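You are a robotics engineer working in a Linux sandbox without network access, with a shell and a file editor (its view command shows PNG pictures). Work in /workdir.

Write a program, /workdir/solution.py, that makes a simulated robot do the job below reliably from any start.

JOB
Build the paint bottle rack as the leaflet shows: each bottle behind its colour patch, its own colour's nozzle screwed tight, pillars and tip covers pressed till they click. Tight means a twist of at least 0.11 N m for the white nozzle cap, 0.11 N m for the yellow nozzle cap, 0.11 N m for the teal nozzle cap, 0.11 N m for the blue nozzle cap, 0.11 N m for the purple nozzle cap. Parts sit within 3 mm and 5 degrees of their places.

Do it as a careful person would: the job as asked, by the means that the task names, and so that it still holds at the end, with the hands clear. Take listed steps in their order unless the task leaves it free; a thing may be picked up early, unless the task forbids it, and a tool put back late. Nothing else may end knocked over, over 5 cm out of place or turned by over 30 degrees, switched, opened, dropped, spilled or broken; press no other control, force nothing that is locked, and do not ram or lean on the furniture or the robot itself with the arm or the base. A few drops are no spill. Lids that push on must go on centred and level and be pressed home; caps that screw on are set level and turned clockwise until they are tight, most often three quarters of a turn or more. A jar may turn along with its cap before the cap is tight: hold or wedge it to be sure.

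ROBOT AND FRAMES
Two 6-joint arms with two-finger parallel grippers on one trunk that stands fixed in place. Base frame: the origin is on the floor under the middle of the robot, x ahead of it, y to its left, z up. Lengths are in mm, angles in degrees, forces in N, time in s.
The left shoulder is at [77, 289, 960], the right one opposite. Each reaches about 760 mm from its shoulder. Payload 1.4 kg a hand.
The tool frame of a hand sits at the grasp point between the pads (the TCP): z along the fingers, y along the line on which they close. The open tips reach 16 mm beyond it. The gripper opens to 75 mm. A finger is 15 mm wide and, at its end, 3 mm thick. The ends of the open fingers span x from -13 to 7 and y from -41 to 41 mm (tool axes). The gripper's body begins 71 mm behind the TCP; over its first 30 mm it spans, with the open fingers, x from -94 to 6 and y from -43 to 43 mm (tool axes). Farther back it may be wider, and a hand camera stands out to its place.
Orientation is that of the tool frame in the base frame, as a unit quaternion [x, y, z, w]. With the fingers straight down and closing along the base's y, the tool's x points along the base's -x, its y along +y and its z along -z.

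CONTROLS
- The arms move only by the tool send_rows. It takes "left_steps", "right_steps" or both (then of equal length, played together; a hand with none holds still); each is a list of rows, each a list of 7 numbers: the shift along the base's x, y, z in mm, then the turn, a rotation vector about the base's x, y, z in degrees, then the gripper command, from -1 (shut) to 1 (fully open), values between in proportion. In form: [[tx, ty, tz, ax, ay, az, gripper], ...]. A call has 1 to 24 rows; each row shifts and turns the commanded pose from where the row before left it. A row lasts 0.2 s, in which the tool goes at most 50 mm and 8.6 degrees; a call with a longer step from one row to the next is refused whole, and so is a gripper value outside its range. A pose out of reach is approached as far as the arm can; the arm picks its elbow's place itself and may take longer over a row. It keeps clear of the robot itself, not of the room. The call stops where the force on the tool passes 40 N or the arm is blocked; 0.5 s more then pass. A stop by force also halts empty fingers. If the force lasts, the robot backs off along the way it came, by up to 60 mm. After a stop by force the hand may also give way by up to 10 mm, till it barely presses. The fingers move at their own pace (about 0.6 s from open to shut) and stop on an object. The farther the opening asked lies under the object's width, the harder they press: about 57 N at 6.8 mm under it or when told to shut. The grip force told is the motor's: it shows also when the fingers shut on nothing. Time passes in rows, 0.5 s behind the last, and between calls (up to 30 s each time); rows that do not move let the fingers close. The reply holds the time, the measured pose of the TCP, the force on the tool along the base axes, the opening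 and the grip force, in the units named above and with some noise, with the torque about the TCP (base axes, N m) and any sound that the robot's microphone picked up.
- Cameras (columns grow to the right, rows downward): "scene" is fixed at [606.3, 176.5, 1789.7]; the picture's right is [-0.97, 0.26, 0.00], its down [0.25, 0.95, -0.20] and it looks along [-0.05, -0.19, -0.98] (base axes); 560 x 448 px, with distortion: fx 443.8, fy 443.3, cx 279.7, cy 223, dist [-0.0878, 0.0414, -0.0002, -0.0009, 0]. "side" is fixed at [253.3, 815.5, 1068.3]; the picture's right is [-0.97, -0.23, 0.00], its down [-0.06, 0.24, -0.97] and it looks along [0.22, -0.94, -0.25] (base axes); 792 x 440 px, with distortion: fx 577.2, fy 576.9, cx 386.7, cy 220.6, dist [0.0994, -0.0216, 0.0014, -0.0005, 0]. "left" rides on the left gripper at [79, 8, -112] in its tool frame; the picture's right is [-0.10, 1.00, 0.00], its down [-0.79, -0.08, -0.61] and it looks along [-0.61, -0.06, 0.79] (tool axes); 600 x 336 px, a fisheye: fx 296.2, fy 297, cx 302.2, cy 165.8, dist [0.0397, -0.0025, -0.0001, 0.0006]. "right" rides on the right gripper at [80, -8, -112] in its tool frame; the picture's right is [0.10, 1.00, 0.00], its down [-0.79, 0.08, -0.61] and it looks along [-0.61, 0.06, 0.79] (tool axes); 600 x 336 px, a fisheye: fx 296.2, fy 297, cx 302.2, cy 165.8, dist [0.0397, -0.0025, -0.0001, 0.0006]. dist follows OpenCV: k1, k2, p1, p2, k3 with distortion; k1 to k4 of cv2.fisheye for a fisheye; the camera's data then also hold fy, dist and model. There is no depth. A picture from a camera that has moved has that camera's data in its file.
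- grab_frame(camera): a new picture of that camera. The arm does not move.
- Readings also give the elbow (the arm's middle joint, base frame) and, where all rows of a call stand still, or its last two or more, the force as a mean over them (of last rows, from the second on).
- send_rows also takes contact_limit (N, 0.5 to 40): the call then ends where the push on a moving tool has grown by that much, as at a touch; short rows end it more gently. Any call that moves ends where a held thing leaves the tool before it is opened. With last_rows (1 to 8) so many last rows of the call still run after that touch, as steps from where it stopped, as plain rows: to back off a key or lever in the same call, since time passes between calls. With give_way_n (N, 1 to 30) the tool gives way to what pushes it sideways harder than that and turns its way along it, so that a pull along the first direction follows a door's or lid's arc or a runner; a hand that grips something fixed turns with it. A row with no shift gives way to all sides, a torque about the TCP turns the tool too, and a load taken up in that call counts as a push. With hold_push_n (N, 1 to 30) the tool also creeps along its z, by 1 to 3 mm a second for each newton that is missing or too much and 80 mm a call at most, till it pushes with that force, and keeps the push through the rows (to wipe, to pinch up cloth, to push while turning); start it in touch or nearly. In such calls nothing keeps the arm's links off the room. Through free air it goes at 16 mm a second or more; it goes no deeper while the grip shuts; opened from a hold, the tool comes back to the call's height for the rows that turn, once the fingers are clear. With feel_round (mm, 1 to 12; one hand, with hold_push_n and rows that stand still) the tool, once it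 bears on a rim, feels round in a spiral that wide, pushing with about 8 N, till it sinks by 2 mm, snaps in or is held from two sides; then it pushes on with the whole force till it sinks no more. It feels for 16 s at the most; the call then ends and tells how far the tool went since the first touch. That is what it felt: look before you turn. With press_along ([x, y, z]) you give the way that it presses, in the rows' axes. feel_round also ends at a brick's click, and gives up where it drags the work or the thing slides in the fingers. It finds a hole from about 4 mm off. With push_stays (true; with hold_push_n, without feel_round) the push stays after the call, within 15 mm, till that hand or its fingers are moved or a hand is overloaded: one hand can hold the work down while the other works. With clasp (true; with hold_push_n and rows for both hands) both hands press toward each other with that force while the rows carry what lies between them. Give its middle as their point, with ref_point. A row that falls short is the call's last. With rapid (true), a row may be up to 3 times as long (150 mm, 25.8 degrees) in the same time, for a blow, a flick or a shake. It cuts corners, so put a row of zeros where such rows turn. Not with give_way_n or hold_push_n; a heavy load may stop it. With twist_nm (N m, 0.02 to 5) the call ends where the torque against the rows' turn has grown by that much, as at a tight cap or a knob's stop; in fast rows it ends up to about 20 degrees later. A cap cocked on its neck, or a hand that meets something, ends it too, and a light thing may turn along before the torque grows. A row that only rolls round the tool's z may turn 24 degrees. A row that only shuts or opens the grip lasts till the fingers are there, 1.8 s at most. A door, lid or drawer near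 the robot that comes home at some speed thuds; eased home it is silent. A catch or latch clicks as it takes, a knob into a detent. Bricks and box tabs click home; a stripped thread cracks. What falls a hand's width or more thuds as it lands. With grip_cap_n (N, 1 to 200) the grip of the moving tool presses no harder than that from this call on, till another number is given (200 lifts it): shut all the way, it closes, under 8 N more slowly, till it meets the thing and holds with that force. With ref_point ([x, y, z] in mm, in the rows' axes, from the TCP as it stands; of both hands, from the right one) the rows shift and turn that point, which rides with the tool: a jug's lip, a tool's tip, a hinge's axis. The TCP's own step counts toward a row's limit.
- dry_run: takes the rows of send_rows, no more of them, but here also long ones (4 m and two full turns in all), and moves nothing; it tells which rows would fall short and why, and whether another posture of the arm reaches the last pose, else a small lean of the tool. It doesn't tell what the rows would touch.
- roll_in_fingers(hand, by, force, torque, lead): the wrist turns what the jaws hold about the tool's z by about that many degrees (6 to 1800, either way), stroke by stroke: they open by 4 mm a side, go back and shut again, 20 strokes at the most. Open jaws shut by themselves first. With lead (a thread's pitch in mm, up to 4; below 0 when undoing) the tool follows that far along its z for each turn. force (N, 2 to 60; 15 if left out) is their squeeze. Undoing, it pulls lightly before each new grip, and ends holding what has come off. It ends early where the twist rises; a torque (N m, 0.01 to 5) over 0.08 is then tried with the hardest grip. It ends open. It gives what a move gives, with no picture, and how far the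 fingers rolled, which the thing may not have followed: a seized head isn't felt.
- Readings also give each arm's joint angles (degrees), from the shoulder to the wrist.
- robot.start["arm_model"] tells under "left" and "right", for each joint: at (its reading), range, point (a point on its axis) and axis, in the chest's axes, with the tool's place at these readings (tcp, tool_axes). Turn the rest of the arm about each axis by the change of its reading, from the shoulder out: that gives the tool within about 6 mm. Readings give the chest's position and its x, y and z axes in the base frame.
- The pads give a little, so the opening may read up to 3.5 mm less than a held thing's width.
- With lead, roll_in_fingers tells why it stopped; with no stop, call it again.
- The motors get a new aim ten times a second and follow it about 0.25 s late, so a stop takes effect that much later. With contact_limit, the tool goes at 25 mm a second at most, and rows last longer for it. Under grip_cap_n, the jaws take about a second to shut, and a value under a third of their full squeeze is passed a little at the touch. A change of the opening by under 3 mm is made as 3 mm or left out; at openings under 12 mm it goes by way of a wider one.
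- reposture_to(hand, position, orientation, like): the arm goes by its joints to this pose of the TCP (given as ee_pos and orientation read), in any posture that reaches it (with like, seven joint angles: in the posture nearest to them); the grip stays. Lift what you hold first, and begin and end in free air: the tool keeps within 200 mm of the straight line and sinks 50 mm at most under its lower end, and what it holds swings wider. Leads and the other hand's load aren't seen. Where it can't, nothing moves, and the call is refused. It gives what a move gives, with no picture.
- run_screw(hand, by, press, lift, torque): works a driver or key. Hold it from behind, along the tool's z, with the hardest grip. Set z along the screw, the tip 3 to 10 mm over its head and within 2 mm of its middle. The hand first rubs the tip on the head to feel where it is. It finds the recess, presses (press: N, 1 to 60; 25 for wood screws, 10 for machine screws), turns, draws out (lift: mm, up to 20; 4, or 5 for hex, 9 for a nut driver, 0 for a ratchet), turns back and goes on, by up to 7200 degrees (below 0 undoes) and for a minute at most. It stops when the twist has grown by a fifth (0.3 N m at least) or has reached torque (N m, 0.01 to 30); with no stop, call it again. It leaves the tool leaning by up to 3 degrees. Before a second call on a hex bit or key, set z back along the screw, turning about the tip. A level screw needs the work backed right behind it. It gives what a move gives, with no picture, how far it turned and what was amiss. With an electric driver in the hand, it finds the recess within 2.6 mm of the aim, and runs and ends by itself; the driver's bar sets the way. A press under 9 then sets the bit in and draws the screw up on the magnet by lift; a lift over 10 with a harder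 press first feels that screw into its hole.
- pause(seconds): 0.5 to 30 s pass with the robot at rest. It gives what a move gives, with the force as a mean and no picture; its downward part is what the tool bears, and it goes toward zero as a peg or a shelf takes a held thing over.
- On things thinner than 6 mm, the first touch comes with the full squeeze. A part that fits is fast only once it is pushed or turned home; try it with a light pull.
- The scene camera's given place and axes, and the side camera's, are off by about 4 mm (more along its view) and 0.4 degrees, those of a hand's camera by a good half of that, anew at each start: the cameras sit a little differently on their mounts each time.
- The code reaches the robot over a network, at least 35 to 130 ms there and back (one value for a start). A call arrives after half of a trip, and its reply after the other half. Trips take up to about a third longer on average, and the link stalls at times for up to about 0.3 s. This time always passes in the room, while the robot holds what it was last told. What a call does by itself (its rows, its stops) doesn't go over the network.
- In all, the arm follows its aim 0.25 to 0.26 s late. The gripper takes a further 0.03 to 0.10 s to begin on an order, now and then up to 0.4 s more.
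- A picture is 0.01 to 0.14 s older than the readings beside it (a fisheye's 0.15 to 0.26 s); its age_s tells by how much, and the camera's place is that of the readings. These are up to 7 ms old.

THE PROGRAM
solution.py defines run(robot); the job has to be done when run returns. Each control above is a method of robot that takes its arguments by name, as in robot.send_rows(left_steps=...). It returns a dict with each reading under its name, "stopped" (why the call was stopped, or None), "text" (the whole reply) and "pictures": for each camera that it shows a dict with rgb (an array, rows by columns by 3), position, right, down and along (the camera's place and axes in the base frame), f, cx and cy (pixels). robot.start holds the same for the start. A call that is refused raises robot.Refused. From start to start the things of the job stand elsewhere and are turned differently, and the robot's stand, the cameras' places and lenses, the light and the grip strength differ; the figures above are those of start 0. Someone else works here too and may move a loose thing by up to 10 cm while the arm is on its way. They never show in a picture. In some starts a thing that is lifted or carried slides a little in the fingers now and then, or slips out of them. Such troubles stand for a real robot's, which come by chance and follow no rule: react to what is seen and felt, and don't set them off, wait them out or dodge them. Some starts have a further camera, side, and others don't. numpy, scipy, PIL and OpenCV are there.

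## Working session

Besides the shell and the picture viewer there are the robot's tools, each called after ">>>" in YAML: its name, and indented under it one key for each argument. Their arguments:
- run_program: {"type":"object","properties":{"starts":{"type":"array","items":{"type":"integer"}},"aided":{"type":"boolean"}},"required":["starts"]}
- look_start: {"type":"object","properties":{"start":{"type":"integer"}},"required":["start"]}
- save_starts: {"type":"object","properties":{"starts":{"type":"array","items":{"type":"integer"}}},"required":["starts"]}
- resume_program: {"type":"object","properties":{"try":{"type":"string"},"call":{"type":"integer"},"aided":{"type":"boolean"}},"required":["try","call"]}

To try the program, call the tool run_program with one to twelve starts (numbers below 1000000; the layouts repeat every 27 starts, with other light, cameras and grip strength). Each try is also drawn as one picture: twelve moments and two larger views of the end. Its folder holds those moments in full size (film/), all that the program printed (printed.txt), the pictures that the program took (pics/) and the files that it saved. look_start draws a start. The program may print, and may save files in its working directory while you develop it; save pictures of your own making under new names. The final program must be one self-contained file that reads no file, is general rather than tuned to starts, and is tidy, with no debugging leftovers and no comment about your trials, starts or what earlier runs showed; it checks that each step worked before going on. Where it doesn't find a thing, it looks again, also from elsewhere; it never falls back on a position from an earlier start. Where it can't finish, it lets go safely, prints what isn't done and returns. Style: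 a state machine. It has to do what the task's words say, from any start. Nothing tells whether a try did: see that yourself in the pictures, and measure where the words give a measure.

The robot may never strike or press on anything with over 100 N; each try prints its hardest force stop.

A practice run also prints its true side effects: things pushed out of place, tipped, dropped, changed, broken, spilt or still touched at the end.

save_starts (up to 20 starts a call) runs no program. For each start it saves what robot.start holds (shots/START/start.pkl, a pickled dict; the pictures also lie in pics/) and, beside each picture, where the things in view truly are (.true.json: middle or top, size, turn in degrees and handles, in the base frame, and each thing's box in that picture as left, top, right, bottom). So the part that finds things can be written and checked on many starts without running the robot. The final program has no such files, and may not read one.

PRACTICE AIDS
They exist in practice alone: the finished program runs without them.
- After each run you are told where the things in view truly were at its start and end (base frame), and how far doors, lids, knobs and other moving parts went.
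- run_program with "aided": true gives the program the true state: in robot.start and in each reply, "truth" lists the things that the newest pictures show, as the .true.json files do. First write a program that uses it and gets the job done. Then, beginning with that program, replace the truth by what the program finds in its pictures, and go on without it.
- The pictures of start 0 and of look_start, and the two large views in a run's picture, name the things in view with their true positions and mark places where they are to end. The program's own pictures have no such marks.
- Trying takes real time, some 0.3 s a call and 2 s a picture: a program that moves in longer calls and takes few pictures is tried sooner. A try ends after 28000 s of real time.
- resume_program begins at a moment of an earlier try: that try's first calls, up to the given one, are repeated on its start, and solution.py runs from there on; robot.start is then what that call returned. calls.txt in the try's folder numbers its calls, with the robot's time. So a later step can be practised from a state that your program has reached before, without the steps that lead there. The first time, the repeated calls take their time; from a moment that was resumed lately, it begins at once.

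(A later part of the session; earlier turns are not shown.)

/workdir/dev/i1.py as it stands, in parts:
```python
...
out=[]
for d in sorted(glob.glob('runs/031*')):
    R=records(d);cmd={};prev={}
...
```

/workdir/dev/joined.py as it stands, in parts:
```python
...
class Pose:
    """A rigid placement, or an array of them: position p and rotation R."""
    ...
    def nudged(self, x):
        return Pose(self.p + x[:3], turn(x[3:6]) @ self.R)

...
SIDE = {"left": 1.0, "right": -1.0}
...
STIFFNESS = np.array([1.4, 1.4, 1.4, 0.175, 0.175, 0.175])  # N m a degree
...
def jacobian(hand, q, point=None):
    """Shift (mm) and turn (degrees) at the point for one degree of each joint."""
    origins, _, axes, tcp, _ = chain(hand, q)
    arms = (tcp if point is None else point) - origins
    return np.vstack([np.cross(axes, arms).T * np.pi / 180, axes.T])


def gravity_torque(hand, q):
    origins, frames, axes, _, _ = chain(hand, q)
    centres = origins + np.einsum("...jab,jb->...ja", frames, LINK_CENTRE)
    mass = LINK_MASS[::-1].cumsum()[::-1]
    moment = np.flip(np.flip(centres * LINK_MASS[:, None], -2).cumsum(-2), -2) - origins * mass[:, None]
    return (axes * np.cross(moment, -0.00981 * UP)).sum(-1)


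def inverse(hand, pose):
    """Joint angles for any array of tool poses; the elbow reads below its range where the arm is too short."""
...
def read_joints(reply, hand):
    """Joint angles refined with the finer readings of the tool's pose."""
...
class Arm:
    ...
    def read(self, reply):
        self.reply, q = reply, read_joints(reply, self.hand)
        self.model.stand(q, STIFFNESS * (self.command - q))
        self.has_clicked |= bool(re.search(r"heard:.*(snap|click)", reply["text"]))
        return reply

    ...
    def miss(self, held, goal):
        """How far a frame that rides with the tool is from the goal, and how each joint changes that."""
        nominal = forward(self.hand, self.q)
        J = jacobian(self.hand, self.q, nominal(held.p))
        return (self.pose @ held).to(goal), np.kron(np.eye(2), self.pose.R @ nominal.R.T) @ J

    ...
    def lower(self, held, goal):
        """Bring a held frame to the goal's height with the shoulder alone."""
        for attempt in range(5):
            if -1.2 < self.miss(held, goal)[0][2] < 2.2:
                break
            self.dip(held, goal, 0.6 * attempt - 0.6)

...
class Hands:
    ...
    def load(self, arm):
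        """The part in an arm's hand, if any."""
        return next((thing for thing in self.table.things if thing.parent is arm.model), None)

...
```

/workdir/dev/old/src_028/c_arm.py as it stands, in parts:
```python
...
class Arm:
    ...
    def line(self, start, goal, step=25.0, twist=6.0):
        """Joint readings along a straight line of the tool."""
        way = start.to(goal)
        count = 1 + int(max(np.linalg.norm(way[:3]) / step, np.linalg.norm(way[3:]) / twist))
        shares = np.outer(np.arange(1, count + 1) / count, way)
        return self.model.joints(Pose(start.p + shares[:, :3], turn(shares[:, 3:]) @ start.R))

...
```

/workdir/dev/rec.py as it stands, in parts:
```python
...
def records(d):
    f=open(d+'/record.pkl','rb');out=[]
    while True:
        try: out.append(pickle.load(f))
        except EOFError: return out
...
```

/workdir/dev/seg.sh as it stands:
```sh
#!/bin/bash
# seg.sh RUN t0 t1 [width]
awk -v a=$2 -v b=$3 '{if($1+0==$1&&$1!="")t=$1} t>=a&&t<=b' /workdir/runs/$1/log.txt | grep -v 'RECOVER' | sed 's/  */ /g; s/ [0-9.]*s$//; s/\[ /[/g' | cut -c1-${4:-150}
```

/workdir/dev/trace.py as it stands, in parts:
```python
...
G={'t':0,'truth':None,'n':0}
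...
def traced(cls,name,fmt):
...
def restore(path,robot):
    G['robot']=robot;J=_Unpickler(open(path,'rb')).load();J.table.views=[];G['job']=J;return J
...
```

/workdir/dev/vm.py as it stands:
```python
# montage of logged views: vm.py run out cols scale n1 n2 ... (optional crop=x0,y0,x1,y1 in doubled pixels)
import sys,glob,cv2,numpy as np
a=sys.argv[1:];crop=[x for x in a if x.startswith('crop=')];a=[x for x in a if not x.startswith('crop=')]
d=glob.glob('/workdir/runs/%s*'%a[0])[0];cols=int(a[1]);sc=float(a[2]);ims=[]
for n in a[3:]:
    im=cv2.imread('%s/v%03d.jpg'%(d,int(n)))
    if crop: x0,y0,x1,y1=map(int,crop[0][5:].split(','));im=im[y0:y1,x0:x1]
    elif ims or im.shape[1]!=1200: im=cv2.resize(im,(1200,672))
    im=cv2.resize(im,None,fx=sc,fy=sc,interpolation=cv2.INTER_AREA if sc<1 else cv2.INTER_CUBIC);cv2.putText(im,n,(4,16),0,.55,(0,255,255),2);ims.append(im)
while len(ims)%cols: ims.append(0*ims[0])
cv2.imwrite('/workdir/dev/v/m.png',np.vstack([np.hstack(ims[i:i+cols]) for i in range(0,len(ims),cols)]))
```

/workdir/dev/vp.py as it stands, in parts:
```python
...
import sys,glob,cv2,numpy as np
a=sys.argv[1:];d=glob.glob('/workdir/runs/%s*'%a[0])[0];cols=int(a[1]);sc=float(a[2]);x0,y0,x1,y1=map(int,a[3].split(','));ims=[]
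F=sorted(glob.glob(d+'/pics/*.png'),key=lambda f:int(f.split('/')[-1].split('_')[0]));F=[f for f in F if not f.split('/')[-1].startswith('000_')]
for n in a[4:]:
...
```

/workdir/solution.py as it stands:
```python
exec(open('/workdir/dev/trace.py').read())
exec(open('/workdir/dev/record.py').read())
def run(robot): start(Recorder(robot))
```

```bash
cd /workdir; cat > dev/i3.py <<'EOF'
import sys,glob;sys.path.insert(0,'/workdir/dev');from rec import *
exec(open('/workdir/dev/joined.py').read())
np.set_printoptions(precision=2,suppress=True,linewidth=220)
def meas(r,h): return Pose(r[h+'_ee_pos'],Rotation.from_quat(r[h+'_orientation']).as_matrix())
def history(d):
    R=records(d);cmd={h:meas(R[0][2],h) for h in SIDE};out=[]
    for n,(name,k,r) in enumerate(R):
        if isinstance(r,str) or name in('grab_frame','start'): continue
        h=None
        if name=='reposture_to': h=k['hand'];cmd[h]=Pose(k['position'],Rotation.from_quat(k['orientation']).as_matrix())
        if name=='send_rows':
            h='left' if 'left_steps' in k else 'right'
            for row in np.array(k[h+'_steps']): cmd[h]=cmd[h].nudged(row)
            if r['stopped']: cmd[h]=meas(r,h)
        for g in SIDE:
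            q=read_joints(r,g);J=jacobian(g,q)
            w=np.r_[r.get(g+'_mean force',r[g+'_wrist_force']),r[g+'_moment']]
            tau=np.degrees(J[:3].T@w[:3])/1000+J[3:].T@w[3:]
            out.append(dict(n=n,t=r['time_s'],name=name,hand=g,active=h==g,q=q,dq=inverse(g,cmd[g])-q,lag=-tau/STIFFNESS,cmd=cmd[g],stop=r['stopped'],text=r['text']))
    return out
if __name__=='__main__':
    for e in history('runs/'+sys.argv[1]):
        if e['hand']==sys.argv[2] and float(sys.argv[3])<=e['t']<=float(sys.argv[4]) and (e['active'] or len(sys.argv)>5): print(e['n'],'%.0f'%e['t'],e['name'][:4],e['q'][:4].round(1),'dq',e['dq'][:4],'from force',e['lag'][:4])
EOF
python dev/i3.py 031_start27 right 2340 2366; echo;  python dev/i3.py 031_start53 right 1320 1345
```

```text
1661 2357 send [-1.9 52.2 85.4 -1.9] dq [-0.21  0.4  -0.72 -0.1 ] from force [-0.07 -0.16 -1.33 -7.43]
1664 2359 send [-2.  56.6 85.4 -6.2] dq [-0.17  0.22  1.1  -0.58] from force [-0.02  0.41 -0.12 -1.4 ]
1665 2360 send [-2.1 56.6 85.3 -7.1] dq [-0.29 -0.39 -0.09 -0.46] from force [-0.22 -0.04 -1.06 -5.73]
1666 2361 send [-2.1 56.7 85.1 -7.1] dq [-0.37 -0.43  0.02 -0.34] from force [-0.25 -0.08 -1.1  -5.78]
1667 2362 send [-2.1 56.6 84.9 -7.1] dq [-0.37 -0.39  0.01  0.54] from force [-0.12 -0.46 -1.41 -6.89]
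1668 2363 send [-2.1 56.7 84.8 -7.1] dq [-0.4  -0.41 -0.11  1.59] from force [ 0.14 -0.19 -1.33 -6.41]
1669 2364 send [-2.1 56.7 84.3 -6.5] dq [-0.37 -0.42  0.34  1.33] from force [-0.4  -0.15 -1.28 -6.18]
1670 2365 send [-2.2 56.7 84.1 -6.2] dq [-0.37 -0.37  0.02  1.73] from force [-0.38 -0.42 -1.56 -7.43]

870 1324 send [-0.3 66.2 44.9 48.5] dq [ 0.35  2.05 -3.16  2.08] from force [ -0.19  -0.83  -1.93 -15.21]
871 1325 repo [-0.4 66.6 44.4 49.1] dq [ 0.04 -0.36  0.46 -0.54] from force [-0.12  0.19  0.37  2.72]
874 1328 send [-0.9 74.8 33.5 52.3] dq [-0.34  1.19  0.15  1.07] from force [ -0.32  -1.4   -2.05 -15.66]
875 1328 send [-0.8 75.4 34.2 52.3] dq [-0.14  1.6  -1.24 -0.5 ] from force [ -0.51  -1.13  -2.09 -17.52]
876 1330 send [-0.7 75.7 32.5 52. ] dq [-0.1  -0.14  1.15 -0.83] from force [ 0.13 -0.77 -1.1  -8.4 ]
877 1330 send [-0.7 75.7 32.5 53. ] dq [-0.05  0.19 -0.53  0.71] from force [-0.03 -0.88 -1.16 -8.38]
878 1332 send [-0.8 77.9 32.4 53.5] dq [ 0.05  0.54 -0.37 -0.12] from force [0.13 1.09 1.15 7.17]
879 1333 send [-0.8 76.8 33.6 54.8] dq [-0.03 -0.72 -1.73 -0.92] from force [ -0.72  -3.06  -3.51 -23.32]
880 1335 send [-0.8 76.7 32.3 55.3] dq [ 0.   -1.29  0.71 -0.18] from force [-0.05  0.57  1.13  9.92]
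881 1336 send [-0.9 76.7 34.4 54.2] dq [ 0.02  1.88 -2.6   1.4 ] from force [ -1.05  -3.91  -5.8  -44.12]
882 1337 send [-0.8 78.  34.  55.6] dq [ 0.   -0.09  0.19 -0.13] from force [ 0.25  1.2   1.98 15.8 ]
883 1338 repo [-0.8 77.4 33.4 53.9] dq [-0.01  0.64  0.59  1.76] from force [0.26 0.97 0.65 2.15]
884 1339 send [-0.8 75.9 34.1 60.5] dq [ 0.   -0.15  0.31 -0.21] from force [ -0.94  -5.98  -6.94 -46.12]
885 1340 repo [-0.8 76.7 33.6 60.1] dq [ 0.01 -0.85  0.48  0.39] from force [ 0.09  0.82  1.45 12.16]
886 1342 send [-0.9 73.3 35.1 65.3] dq [ 0.1   0.66 -6.17  0.88] from force [ -0.64  -4.08  -4.91 -32.84]
887 1342 repo [-0.9 75.3 35.1 66.2] dq [-0.04 -2.    0.03 -0.93] from force [ 0.54  0.95  1.98 17.2 ]
```

```bash
cd /workdir; dev/seg.sh 031_start53 1326 1400 | grep -v line_up | head -30; python dev/vm.py 031_start53 2 0.6 170 171 172 173
```

```text
 1326 #170 seen 12 bas:L72/90 [6.8 -0.4 0.4] dec:L19/27 pbot:L55/69 bbot:L15/31 pil:L21/37 pcap:L67/85 tcap:L98/104 [10. -4.4 0. ] pcov:L55/62 ycov:L4
 1337 read ['stopped in row 2 (right hand): the force on the tool passed its limit at 40 N (the readings are from after the stop); the commanded pose 
 1338 resync right
 1338 TROUBLE at rows:54 < drive:72 < dip:173 < lower:180 < take:161 < take:73
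take: stopped in row 2 (right hand): the force on the tool passed its limit at 40 N (the readings are from after the stop); the commanded pose is now 
 1339 read ['stopped in row 5 (right hand): the force on the tool passed its limit at 40 N (the readings are from after the stop); the commanded pose 
 1340 resync right
 1340 TROUBLE at rows:54 < drive:72 < follow:109 < rise:133 < withdraw:214 < recover:115
recover: stopped in row 5 (right hand): the force on the tool passed its limit at 40 N (the readings are from after the stop); the commanded pose is n
 1342 resync right
 1342 CHOOSE teal cap cpu 318 ck887
 1342 #171 seen 16 bas:216/292 [-2.5 1.6 0. ] tbot:44/45 [-0.1 -0.1 0. ] ybot:L94/110 pcap:L112/121 wcap:L47/72 ycov:L41/41 wcov:L47/61
 1342 plan_leg teal cap right 60/37 90/37 hold70 last=False cost 23 to [410. 69. 735.]
 1342 TAKE teal cap cpu 322 
 1352 #172 seen 11 bas:124/135 [2. -1.1 -1.1] dec:L54/68 pil:L29/45 pil:L28/46 tcap:? L7/95 wcov:L35/41
 1352 search teal cap True (array([620., -275., 735.]), np.float64(0.0))
 1352 TROUBLE at confirm:147 < take:155 < take:73
take: the teal cap is not as it was
 1354 CHOOSE teal cap cpu 323 ck893
 1354 #173 seen 16 bas:291/292 [-0.3 0. 0. ] tbot:44/45 [-0. -0. -0.] ybot:L64/93 tcov:L29/41 wcov:L47/61
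 1354 plan_leg teal cap right 13/22 90/22 hold66 last=False cost 21 to [410. 69. 735.]
 1354 TAKE teal cap cpu 327 
 1363 #174 seen 5 tcap:97/104 [-0.7 1.2 -0.4]
 1373 lower [-0.8 -0.2 1.2 -0.5 0.2 0.1]
 1374 set_opening 0 -> 29.3 50.7N
 1376 #175 seen 5 tcap:61/61 [-0.5 -0.1 -1.2]
 1376 SET_DOWN teal cap cpu 328 
 1383 #176 seen 5 bas:82/82 [0.8 -2.2 -0.6] tbot:? L42/68 ybot:L68/90 tcap:60/60 [-0. 0.1 -0.1] wcap:L39/45
 1389 lower [1.2 2.4 -0.4 1. -0.8 0.2]
 1391 set_opening 39 -> 39.3 0.1N
```

View /workdir/dev/v/m.png

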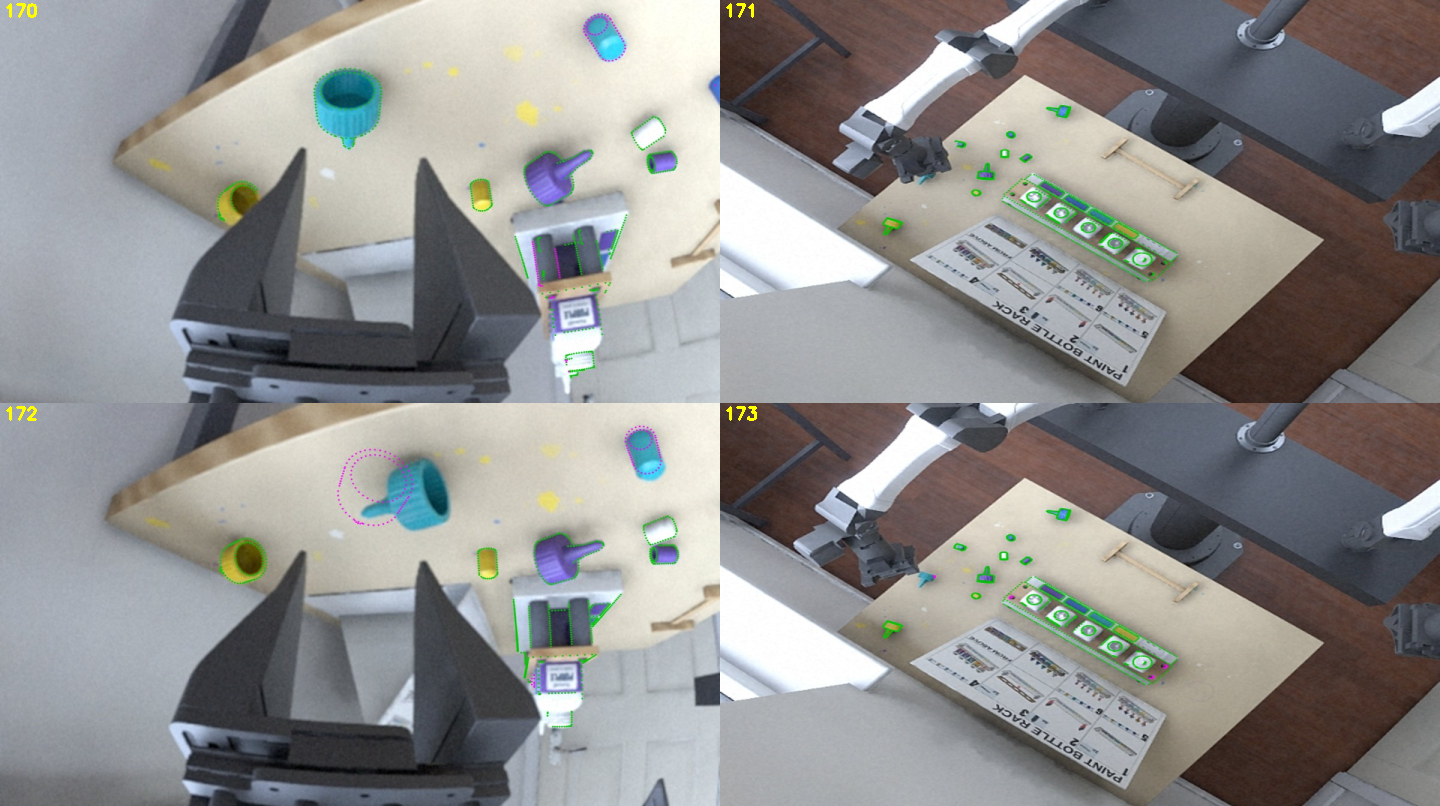

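```bash
cd /workdir; cat > dev/i4.py <<'EOF'
import sys;sys.argv=sys.argv[:1]+sys.argv[1:]
exec(open('/workdir/dev/i3.py').read().split("if __name__")[0].replace("stop=r['stopped']","F=w[:3],M=w[3:],stop=r['stopped']"))
import pickle
H={d[-2:]:history(d) for d in sorted(glob.glob('runs/031*'))}
for h in H.values():
    for e in h: e['cmd']=(e['cmd'].p,e['cmd'].R)
pickle.dump(H,open('/tmp/H.pkl','wb'))
EOF
python dev/i4.py; cat > dev/i5.py <<'EOF'
import pickle;exec(open('/workdir/dev/joined.py').read());np.set_printoptions(precision=2,suppress=True,linewidth=220)
H=pickle.load(open('/tmp/H.pkl','rb'))
for s,h in H.items():
  for hand in SIDE:
    E=[e for e in h if e['hand']==hand and e['active'] and not e['stop']]
    t3=np.array([-np.degrees(jacobian(hand,e['q'])[:3].T@e['F'])/1000 for e in E]);tm=np.array([-jacobian(hand,e['q'])[3:].T@e['M'] for e in E]);dq=np.array([e['dq'] for e in E]);g=np.array([gravity_torque(hand,e['q']) for e in E])
    out=[]
    for j in (0,1,2,3):
        A=np.c_[t3[:,j],tm[:,j],g[:,j],np.ones(len(E))];x=np.linalg.lstsq(A,dq[:,j],rcond=None)[0];out.append('%s rms %.2f'%(x,np.std(dq[:,j]-A@x)))
    print(s,hand[0],len(E),' | '.join(out))
EOF
python dev/i5.py
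```

```text
27 l 552 [ 0.07 -0.97  0.   -0.06] rms 0.19 | [0.66 2.95 0.02 0.13] rms 0.99 | [ 0.35 -0.91  0.07 -0.32] rms 0.63 | [0.64 6.47 0.26 0.15] rms 1.86
27 r 876 [ 0.1  -0.5   0.   -0.05] rms 0.16 | [ 0.65  2.56  0.06 -0.33] rms 1.00 | [ 0.38  2.02 -0.09  0.53] rms 0.66 | [ 1.03 18.79  0.33  0.57] rms 1.88
31 l 50 [ 0.06 -1.11  0.   -0.06] rms 0.14 | [ 0.7   0.27  0.08 -0.69] rms 0.91 | [ 0.49  0.9   0.34 -1.73] rms 0.40 | [ 1.81 17.15  1.24  0.64] rms 2.89
31 r 270 [ 0.19 -0.58  0.   -0.08] rms 0.15 | [ 0.49  5.12 -0.33  5.4 ] rms 1.88 | [ 0.42  1.54 -0.26  1.75] rms 0.56 | [ 2.05 10.31  2.49 -2.08] rms 2.34
33 l 547 [ 0.1  -1.06  0.    0.06] rms 0.18 | [ 0.65  2.73 -0.03  0.61] rms 0.99 | [ 0.32  0.13 -0.03 -0.06] rms 0.56 | [ 0.15  8.89  0.16 -0.14] rms 0.98
33 r 598 [ 0.19 -0.17  0.   -0.01] rms 0.16 | [ 0.68  1.89  0.14 -1.09] rms 0.75 | [ 0.47  1.75  0.13 -0.41] rms 0.65 | [ 1.35 17.08  0.14  0.65] rms 1.65
36 l 1152 [ 0.08 -0.57  0.   -0.02] rms 0.16 | [ 0.66  3.54 -0.    0.24] rms 1.11 | [ 0.39  2.87 -0.3   1.49] rms 0.84 | [ 0.74 16.59  0.16  0.27] rms 1.89
36 r 353 [ 0.12 -0.97  0.   -0.01] rms 0.17 | [ 0.59 -0.4   0.11 -0.82] rms 1.14 | [ 0.51  6.13 -0.16  1.12] rms 1.21 | [ 1.04 10.53  0.25  0.9 ] rms 2.31
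39 l 47 [0.43 0.3  0.   0.05] rms 0.17 | [ 0.26 -1.56  0.07 -0.62] rms 0.97 | [ 0.32 -3.46  0.2  -1.03] rms 0.51 | [ 0.08 11.22 -0.26  0.04] rms 0.45
39 r 118 [ 0.05 -1.16  0.   -0.09] rms 0.13 | [ 0.66  0.83  0.12 -0.82] rms 0.81 | [ 0.53  1.65  0.12 -0.5 ] rms 0.45 | [ 1.79 18.74  0.57  1.1 ] rms 2.18
41 l 165 [ 0.55  0.12  0.   -0.2 ] rms 0.35 | [ 0.47  1.5   0.19 -1.29] rms 1.11 | [ 0.43  0.34  0.24 -1.13] rms 0.62 | [0.4  4.34 1.07 0.04] rms 2.41
41 r 154 [ 0.54 -0.51  0.   -0.01] rms 0.25 | [-0.6  -2.8   0.11 -0.88] rms 0.75 | [ 0.4   1.35  0.26 -1.27] rms 0.70 | [-0.05  9.14 -0.03  0.04] rms 0.47
50 l 109 [ 0.34  0.76  0.   -0.01] rms 0.18 | [ 0.7  -1.09  0.19 -1.57] rms 0.93 | [ 0.46 -0.33  0.13 -0.65] rms 0.50 | [ 0.29 10.43  0.51 -0.1 ] rms 1.38
50 r 30 [ 0.28  0.38  0.   -0.05] rms 0.19 | [ 0.54  2.89  0.18 -1.17] rms 1.06 | [ 0.45  0.51  0.26 -1.16] rms 0.64 | [ 0.44 10.71  0.86  0.26] rms 2.05
53 l 777 [ 0.24 -0.01  0.    0.08] rms 0.27 | [ 0.62  1.94  0.14 -1.37] rms 0.96 | [ 0.41  0.89  0.11 -0.28] rms 0.75 | [ 0.96 16.97  0.46  0.35] rms 2.03
53 r 467 [ 0.08 -0.21  0.    0.03] rms 0.21 | [ 0.5   1.82  0.13 -0.94] rms 0.92 | [ 0.47  0.6  -0.05  0.25] rms 0.60 | [0.46 9.57 0.37 0.28] rms 1.67
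```

```bash
cd /workdir; cat > dev/i6.py <<'EOF'
import pickle;exec(open('/workdir/dev/joined.py').read());np.set_printoptions(precision=1,suppress=True,linewidth=220)
H=pickle.load(open('/tmp/H.pkl','rb'));rows=[]
for s,h in H.items():
  for hand in SIDE:
    E=[e for e in h if e['hand']==hand]
    for i,e in enumerate(E[:-2]):
        if e['active'] and E[i+1]['name']=='pause':
            seq=[e]
            for f in E[i+1:]:
                if f['name']!='pause': break
                seq.append(f)
            d=[abs(b['q']-a['q']).max() for a,b in zip(seq,seq[1:])]
            rows.append((e['q'][2],len(d),d[0],abs(seq[-1]['dq'][1:3]).max()))
            if len(d)>=4 or max(d)>1: print(s,hand[0],e['n'],e['q'],'moves',np.array(d),'dq',e['dq'][1:4],'->',seq[-1]['dq'][1:4])
rows=np.array(rows)
for a,b in((20,35),(35,45),(45,55),(55,70),(70,90),(90,180)):
    m=(rows[:,0]>=a)&(rows[:,0]<b);print(a,b,m.sum(),rows[m,1:].mean(0).round(2).tolist())
EOF
python dev/i6.py
```

```text
41 l 180 [ 18.   64.   34.   59.   84.3 -15. ] moves [0.5 0.2 0.1 0. ] dq [ 0.1  1.  -0.9] -> [-0.4  1.5 -1. ]
41 l 602 [ 9.9 55.9 46.2 79.5 86.7 22.3] moves [0.1 0.2 0.2 0. ] dq [ 1.8 -2.2  1.1] -> [ 1.8 -1.6  0.7]
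53 r 1632 [ 18.8  62.1  33.9  65.5  84.7 -22.8] moves [1.5 0.5 0.  0. ] dq [1.1 0.  1. ] -> [-0.3 -1.  -0.3]
53 r 1806 [ 19.   62.1  34.   65.8  84.9 -23. ] moves [0.8 0.4 0.1 0. ] dq [ 1.4 -0.   0.9] -> [0.8 0.2 0.1]
53 r 1898 [ 18.8  61.8  34.8  65.6  84.8 -22.8] moves [0.9 0.4 0.  0.1] dq [ 1.7 -1.   1.1] -> [ 1.3 -0.5  0.2]
20 35 21 [2.38, 0.31, 1.01]
35 45 73 [1.88, 0.22, 1.08]
45 55 71 [2.06, 0.22, 1.27]
55 70 101 [1.79, 0.19, 1.28]
70 90 192 [1.68, 0.21, 1.19]
90 180 519 [1.53, 0.17, 0.99]
```

```bash
cd /workdir; cat > dev/replay.py <<'EOF'
# replays a recorded run against the sources given by SRC, from a checkpoint
import sys,os,glob,pickle
sys.path.insert(0,'/workdir/dev');from rec import records
exec(open('/workdir/dev/trace.py').read())
class Done(BaseException): pass
class Refused(Exception): pass
class Replay:
    def __init__(s,run,n=0,until=1e9):
        s.d='/workdir/runs/'+run;s.R=records(s.d);s.n=n;s.Refused=Refused;s.until=until
        F=sorted(glob.glob(s.d+'/pics/*.png'),key=lambda f:int(f.split('/')[-1].split('_')[0]));F=iter([f for f in F if not f.split('/')[-1].startswith('000_')])
        s.files={i:next(F) for i,r in enumerate(s.R) if r[0]=='grab_frame'};s.start=s.R[0][2]
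        s.i=[i for i,r in enumerate(s.R) if not isinstance(r[2],str)][n]
    def reply(s,i):
        name,k,r=s.R[i]
        if name=='grab_frame': r=dict(r,pictures={k['camera']:dict(r['pictures'][k['camera']],rgb=cv2.imread(s.files[i])[...,::-1])})
        return r
    def __getattr__(s,name):
        def call(**k):
            s.i+=1
            if s.i>=len(s.R) or G['t']>s.until: raise Done
            if s.R[s.i][0]!=name: print('DIVERGED',s.i,name,s.R[s.i][0]);raise Done
            if isinstance(s.R[s.i][2],str): raise Refused(s.R[s.i][2])
            s.n+=1;return s.reply(s.i)
        return call
def ck_before(run,t):
    best=None
    for l in open('/workdir/runs/%s/log.txt'%run):
        w=l.split()
        if w and w[-1].startswith('ck') and w[-1][2:].isdigit() and float(w[0])<=t: best=int(w[-1][2:]),w[1].lower()
    return best
def play(run,t0,t1):
    global draw,checkpoint
    draw=lambda *a:0;checkpoint=lambda J:0
    c=ck_before(run,t0);r=Replay(run,c[0] if c else 0,t1);G['robot']=r;G['t']=0
    J=restore(r.d+'/ck%04d.pkl'%c[0],r) if c else Job(r)
    try: J.run(getattr(J,c[1]) if c else J.survey)
    except Done: pass
    return J
EOF
cat > dev/i7.py <<'EOF'
exec(open('/workdir/dev/replay.py').read())
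np.set_printoptions(precision=2)
traced(Arm,'correction',lambda a,r:'need %s miss %s bias %s'%(r,a[0].miss(a[1],a[2])[0][:3],a[0].bias[:4]))
traced(Arm,'drive',lambda a,r:'q %s dq %s'%(a[0].q,a[0].command-a[0].q))
play(sys.argv[1],float(sys.argv[2]),float(sys.argv[3]))
EOF
export OMP_NUM_THREADS=1; SRC=dev/old/src_031 python dev/i7.py 031_start27 2350 2374 | cut -c1-190
```

```text
    0 CHOOSE yellow cap cpu 0 ck0
    0    #311 seen 12 bas:166/167 [ 0.1  -0.04  0.01] tcap:L51/73 wcov:41/41 [-0.02 -0.1  -0.  ] 0.2s
    0    plan_leg white cover right 0/45 59/45 hold72 last=False cost 22 to [455. 225. 720.] 0.7s
    0 TAKE white cover cpu 1 
 2351    drive q [-29.71 -18.04 108.17  68.96  90.    -3.89] dq [-0.84 -0.83 -0.5   0.95 -0.92 -1.15]
 2357    drive q [-1.85 52.18 85.44 -1.93 90.82  1.5 ] dq [-0.21  0.4  -0.72 -0.1  -1.93 -0.69]
 2358    #312 seen 3 wcov:40/42 [-0.62  1.45 -0.13] 0.1s
 2359    drive q [-1.99 56.64 85.4  -6.21 90.82  1.43] dq [-0.17  0.22  1.1  -0.58 -1.86 -1.66]
 2359    correction need [ 0.    0.    0.   -1.29 -1.14 -0.  ] miss [ 0.03  3.2  -8.87] bias [-0.39 -0.4  -0.19  0.53]
 2360    drive q [-2.08 56.63 85.3  -7.1  90.5   1.52] dq [-0.29 -0.39 -0.09 -0.46 -1.97 -0.69]
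 2360    correction need [ 0.    0.    0.   -0.3  -0.96 -0.  ] miss [ -3.53   2.58 -11.25] bias [-0.39 -0.4  -0.19  0.53]
 2361    drive q [-2.11 56.66 85.09 -7.12 90.47  1.52] dq [-0.37 -0.43  0.02 -0.34 -2.08 -0.61]
 2361    correction need [ 0.    0.    0.    0.   -0.97 -0.  ] miss [ -4.87   2.57 -12.27] bias [-0.39 -0.4  -0.19  0.53]
 2362    drive q [-2.12 56.65 84.89 -7.13 90.29  1.5 ] dq [-0.37 -0.39  0.01  0.54 -2.08 -0.58]
 2362    correction need [ 0.    0.    0.    0.45 -0.83 -0.  ] miss [ -6.38   2.12 -13.72] bias [-0.39 -0.4  -0.19  0.53]
 2363    drive q [-2.11 56.67 84.81 -7.11 90.29  1.5 ] dq [-0.4  -0.41 -0.11  1.59 -1.98 -0.6 ]
 2363    correction need [ 0.    0.    0.    0.63 -0.81 -0.  ] miss [ -6.97   2.04 -14.14] bias [-0.39 -0.4  -0.19  0.53]
 2364    drive q [-2.13 56.69 84.28 -6.51 90.08  1.56] dq [-0.37 -0.42  0.34  1.33 -1.9  -0.66]
 2364    correction need [ 0.    0.    0.    0.88 -0.65 -0.  ] miss [ -8.18   1.47 -15.67] bias [-0.39 -0.4  -0.19  0.53]
 2365    drive q [-2.15 56.66 84.06 -6.22 90.04  1.58] dq [-0.37 -0.37  0.02  1.73 -1.76 -0.62]
 2365    correction need [ 0.    0.    0.    0.94 -0.63 -0.  ] miss [ -8.59   1.4  -16.44] bias [-0.39 -0.4  -0.19  0.53]
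 2366    drive q [-2.12 56.67 83.88 -6.   90.12  1.58] dq [-0.42 -0.4  -0.01  1.84 -2.01 -0.61]
 2366    correction need [ 0.    0.    0.    0.99 -0.66 -0.  ] miss [ -8.89   1.46 -16.9 ] bias [-0.39 -0.4  -0.19  0.53]
 2367    drive q [-2.12 56.68 83.85 -5.96 90.12  1.58] dq [-0.39 -0.41 -0.16  2.08 -2.13 -0.6 ]
 2367    correction need [ 0.    0.    0.    1.01 -0.68 -0.  ] miss [ -8.94   1.54 -16.9 ] bias [-0.39 -0.4  -0.19  0.53]
 2368    drive q [-2.09 56.67 83.02 -4.58 89.97  1.58] dq [-0.42 -0.39  0.63  0.91 -2.16 -0.6 ]
 2368    correction need [ 0.    0.63  0.    0.85 -0.53 -0.  ] miss [ -9.09   1.03 -18.46] bias [-0.39 -0.4  -0.19  0.53]
 2369    drive q [-2.02 57.91 82.76 -4.02 90.11  1.68] dq [-0.46  0.19  0.07  1.42 -1.81 -0.7 ]
 2369    line_up [-4.02  0.61 -6.53 -0.49 -1.21  0.68]
 2370    drive q [-2.08 59.01 82.4  -3.6  90.21  1.79] dq [-0.33  0.31  0.17  0.12 -0.7  -0.71]
 2372    drive q [-2.04 58.93 81.02 -3.39 90.71  1.82] dq [-0.43 -1.86  1.19  0.32 -1.1  -0.63]
 2373    drive q [-2.1  60.33 79.97 -3.31 91.08  1.91] dq [-0.33 -0.11  0.86  0.45 -0.97 -0.69]
 2374    drive q [-2.06 60.18 78.91 -3.28 91.47  1.91] dq [-0.43 -1.63  0.86  0.51 -0.99 -0.61]
 2375    drive q [-2.08 61.57 77.87 -3.32 91.59  1.99] dq [-0.36  0.    0.85  0.57 -0.72 -0.68]
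 2375    lower [-17.43   5.26   2.7    0.24  -0.77   1.86]
```

```bash
cd /workdir; cat > dev/i8.py <<'EOF'
import pickle,sys;exec(open('/workdir/dev/joined.py').read());np.set_printoptions(precision=1,suppress=True,linewidth=220)
H=pickle.load(open('/tmp/H.pkl','rb'))
im=np.full((1000,1400,3),255,np.uint8);col=[(0,0,0),(0,0,255),(0,160,0),(255,0,0),(200,0,200),(0,170,220)]
for row,(s,hand) in enumerate([('27','right'),('27','left'),('36','right'),('53','right'),('33','right')]):
    E=[e for e in H[s] if e['hand']==hand];y0=100+200*row
    cv2.line(im,(0,y0),(1400,y0),(180,180,180));cv2.putText(im,s+hand,(0,y0-80),0,.5,(0,0,0))
    for k in(-2,2): cv2.line(im,(0,y0+30*k),(1400,y0+30*k),(225,225,225))
    for e in E:
        x=int(e['t']/2.1)
        if e['name']=='reposture_to' and e['active']: cv2.line(im,(x,y0-90),(x,y0+90),(200,200,120))
    for e in E:
        if e['active'] and abs(e['dq'][3])<3:
            for j in (2,4,5): cv2.circle(im,(int(e['t']/2.1),int(y0-30*np.clip(e['dq'][j],-3,3))),1,col[j],-1)
cv2.imwrite('dev/v/m.png',im)
EOF
python dev/i8.py
```

```text
(no output)
```

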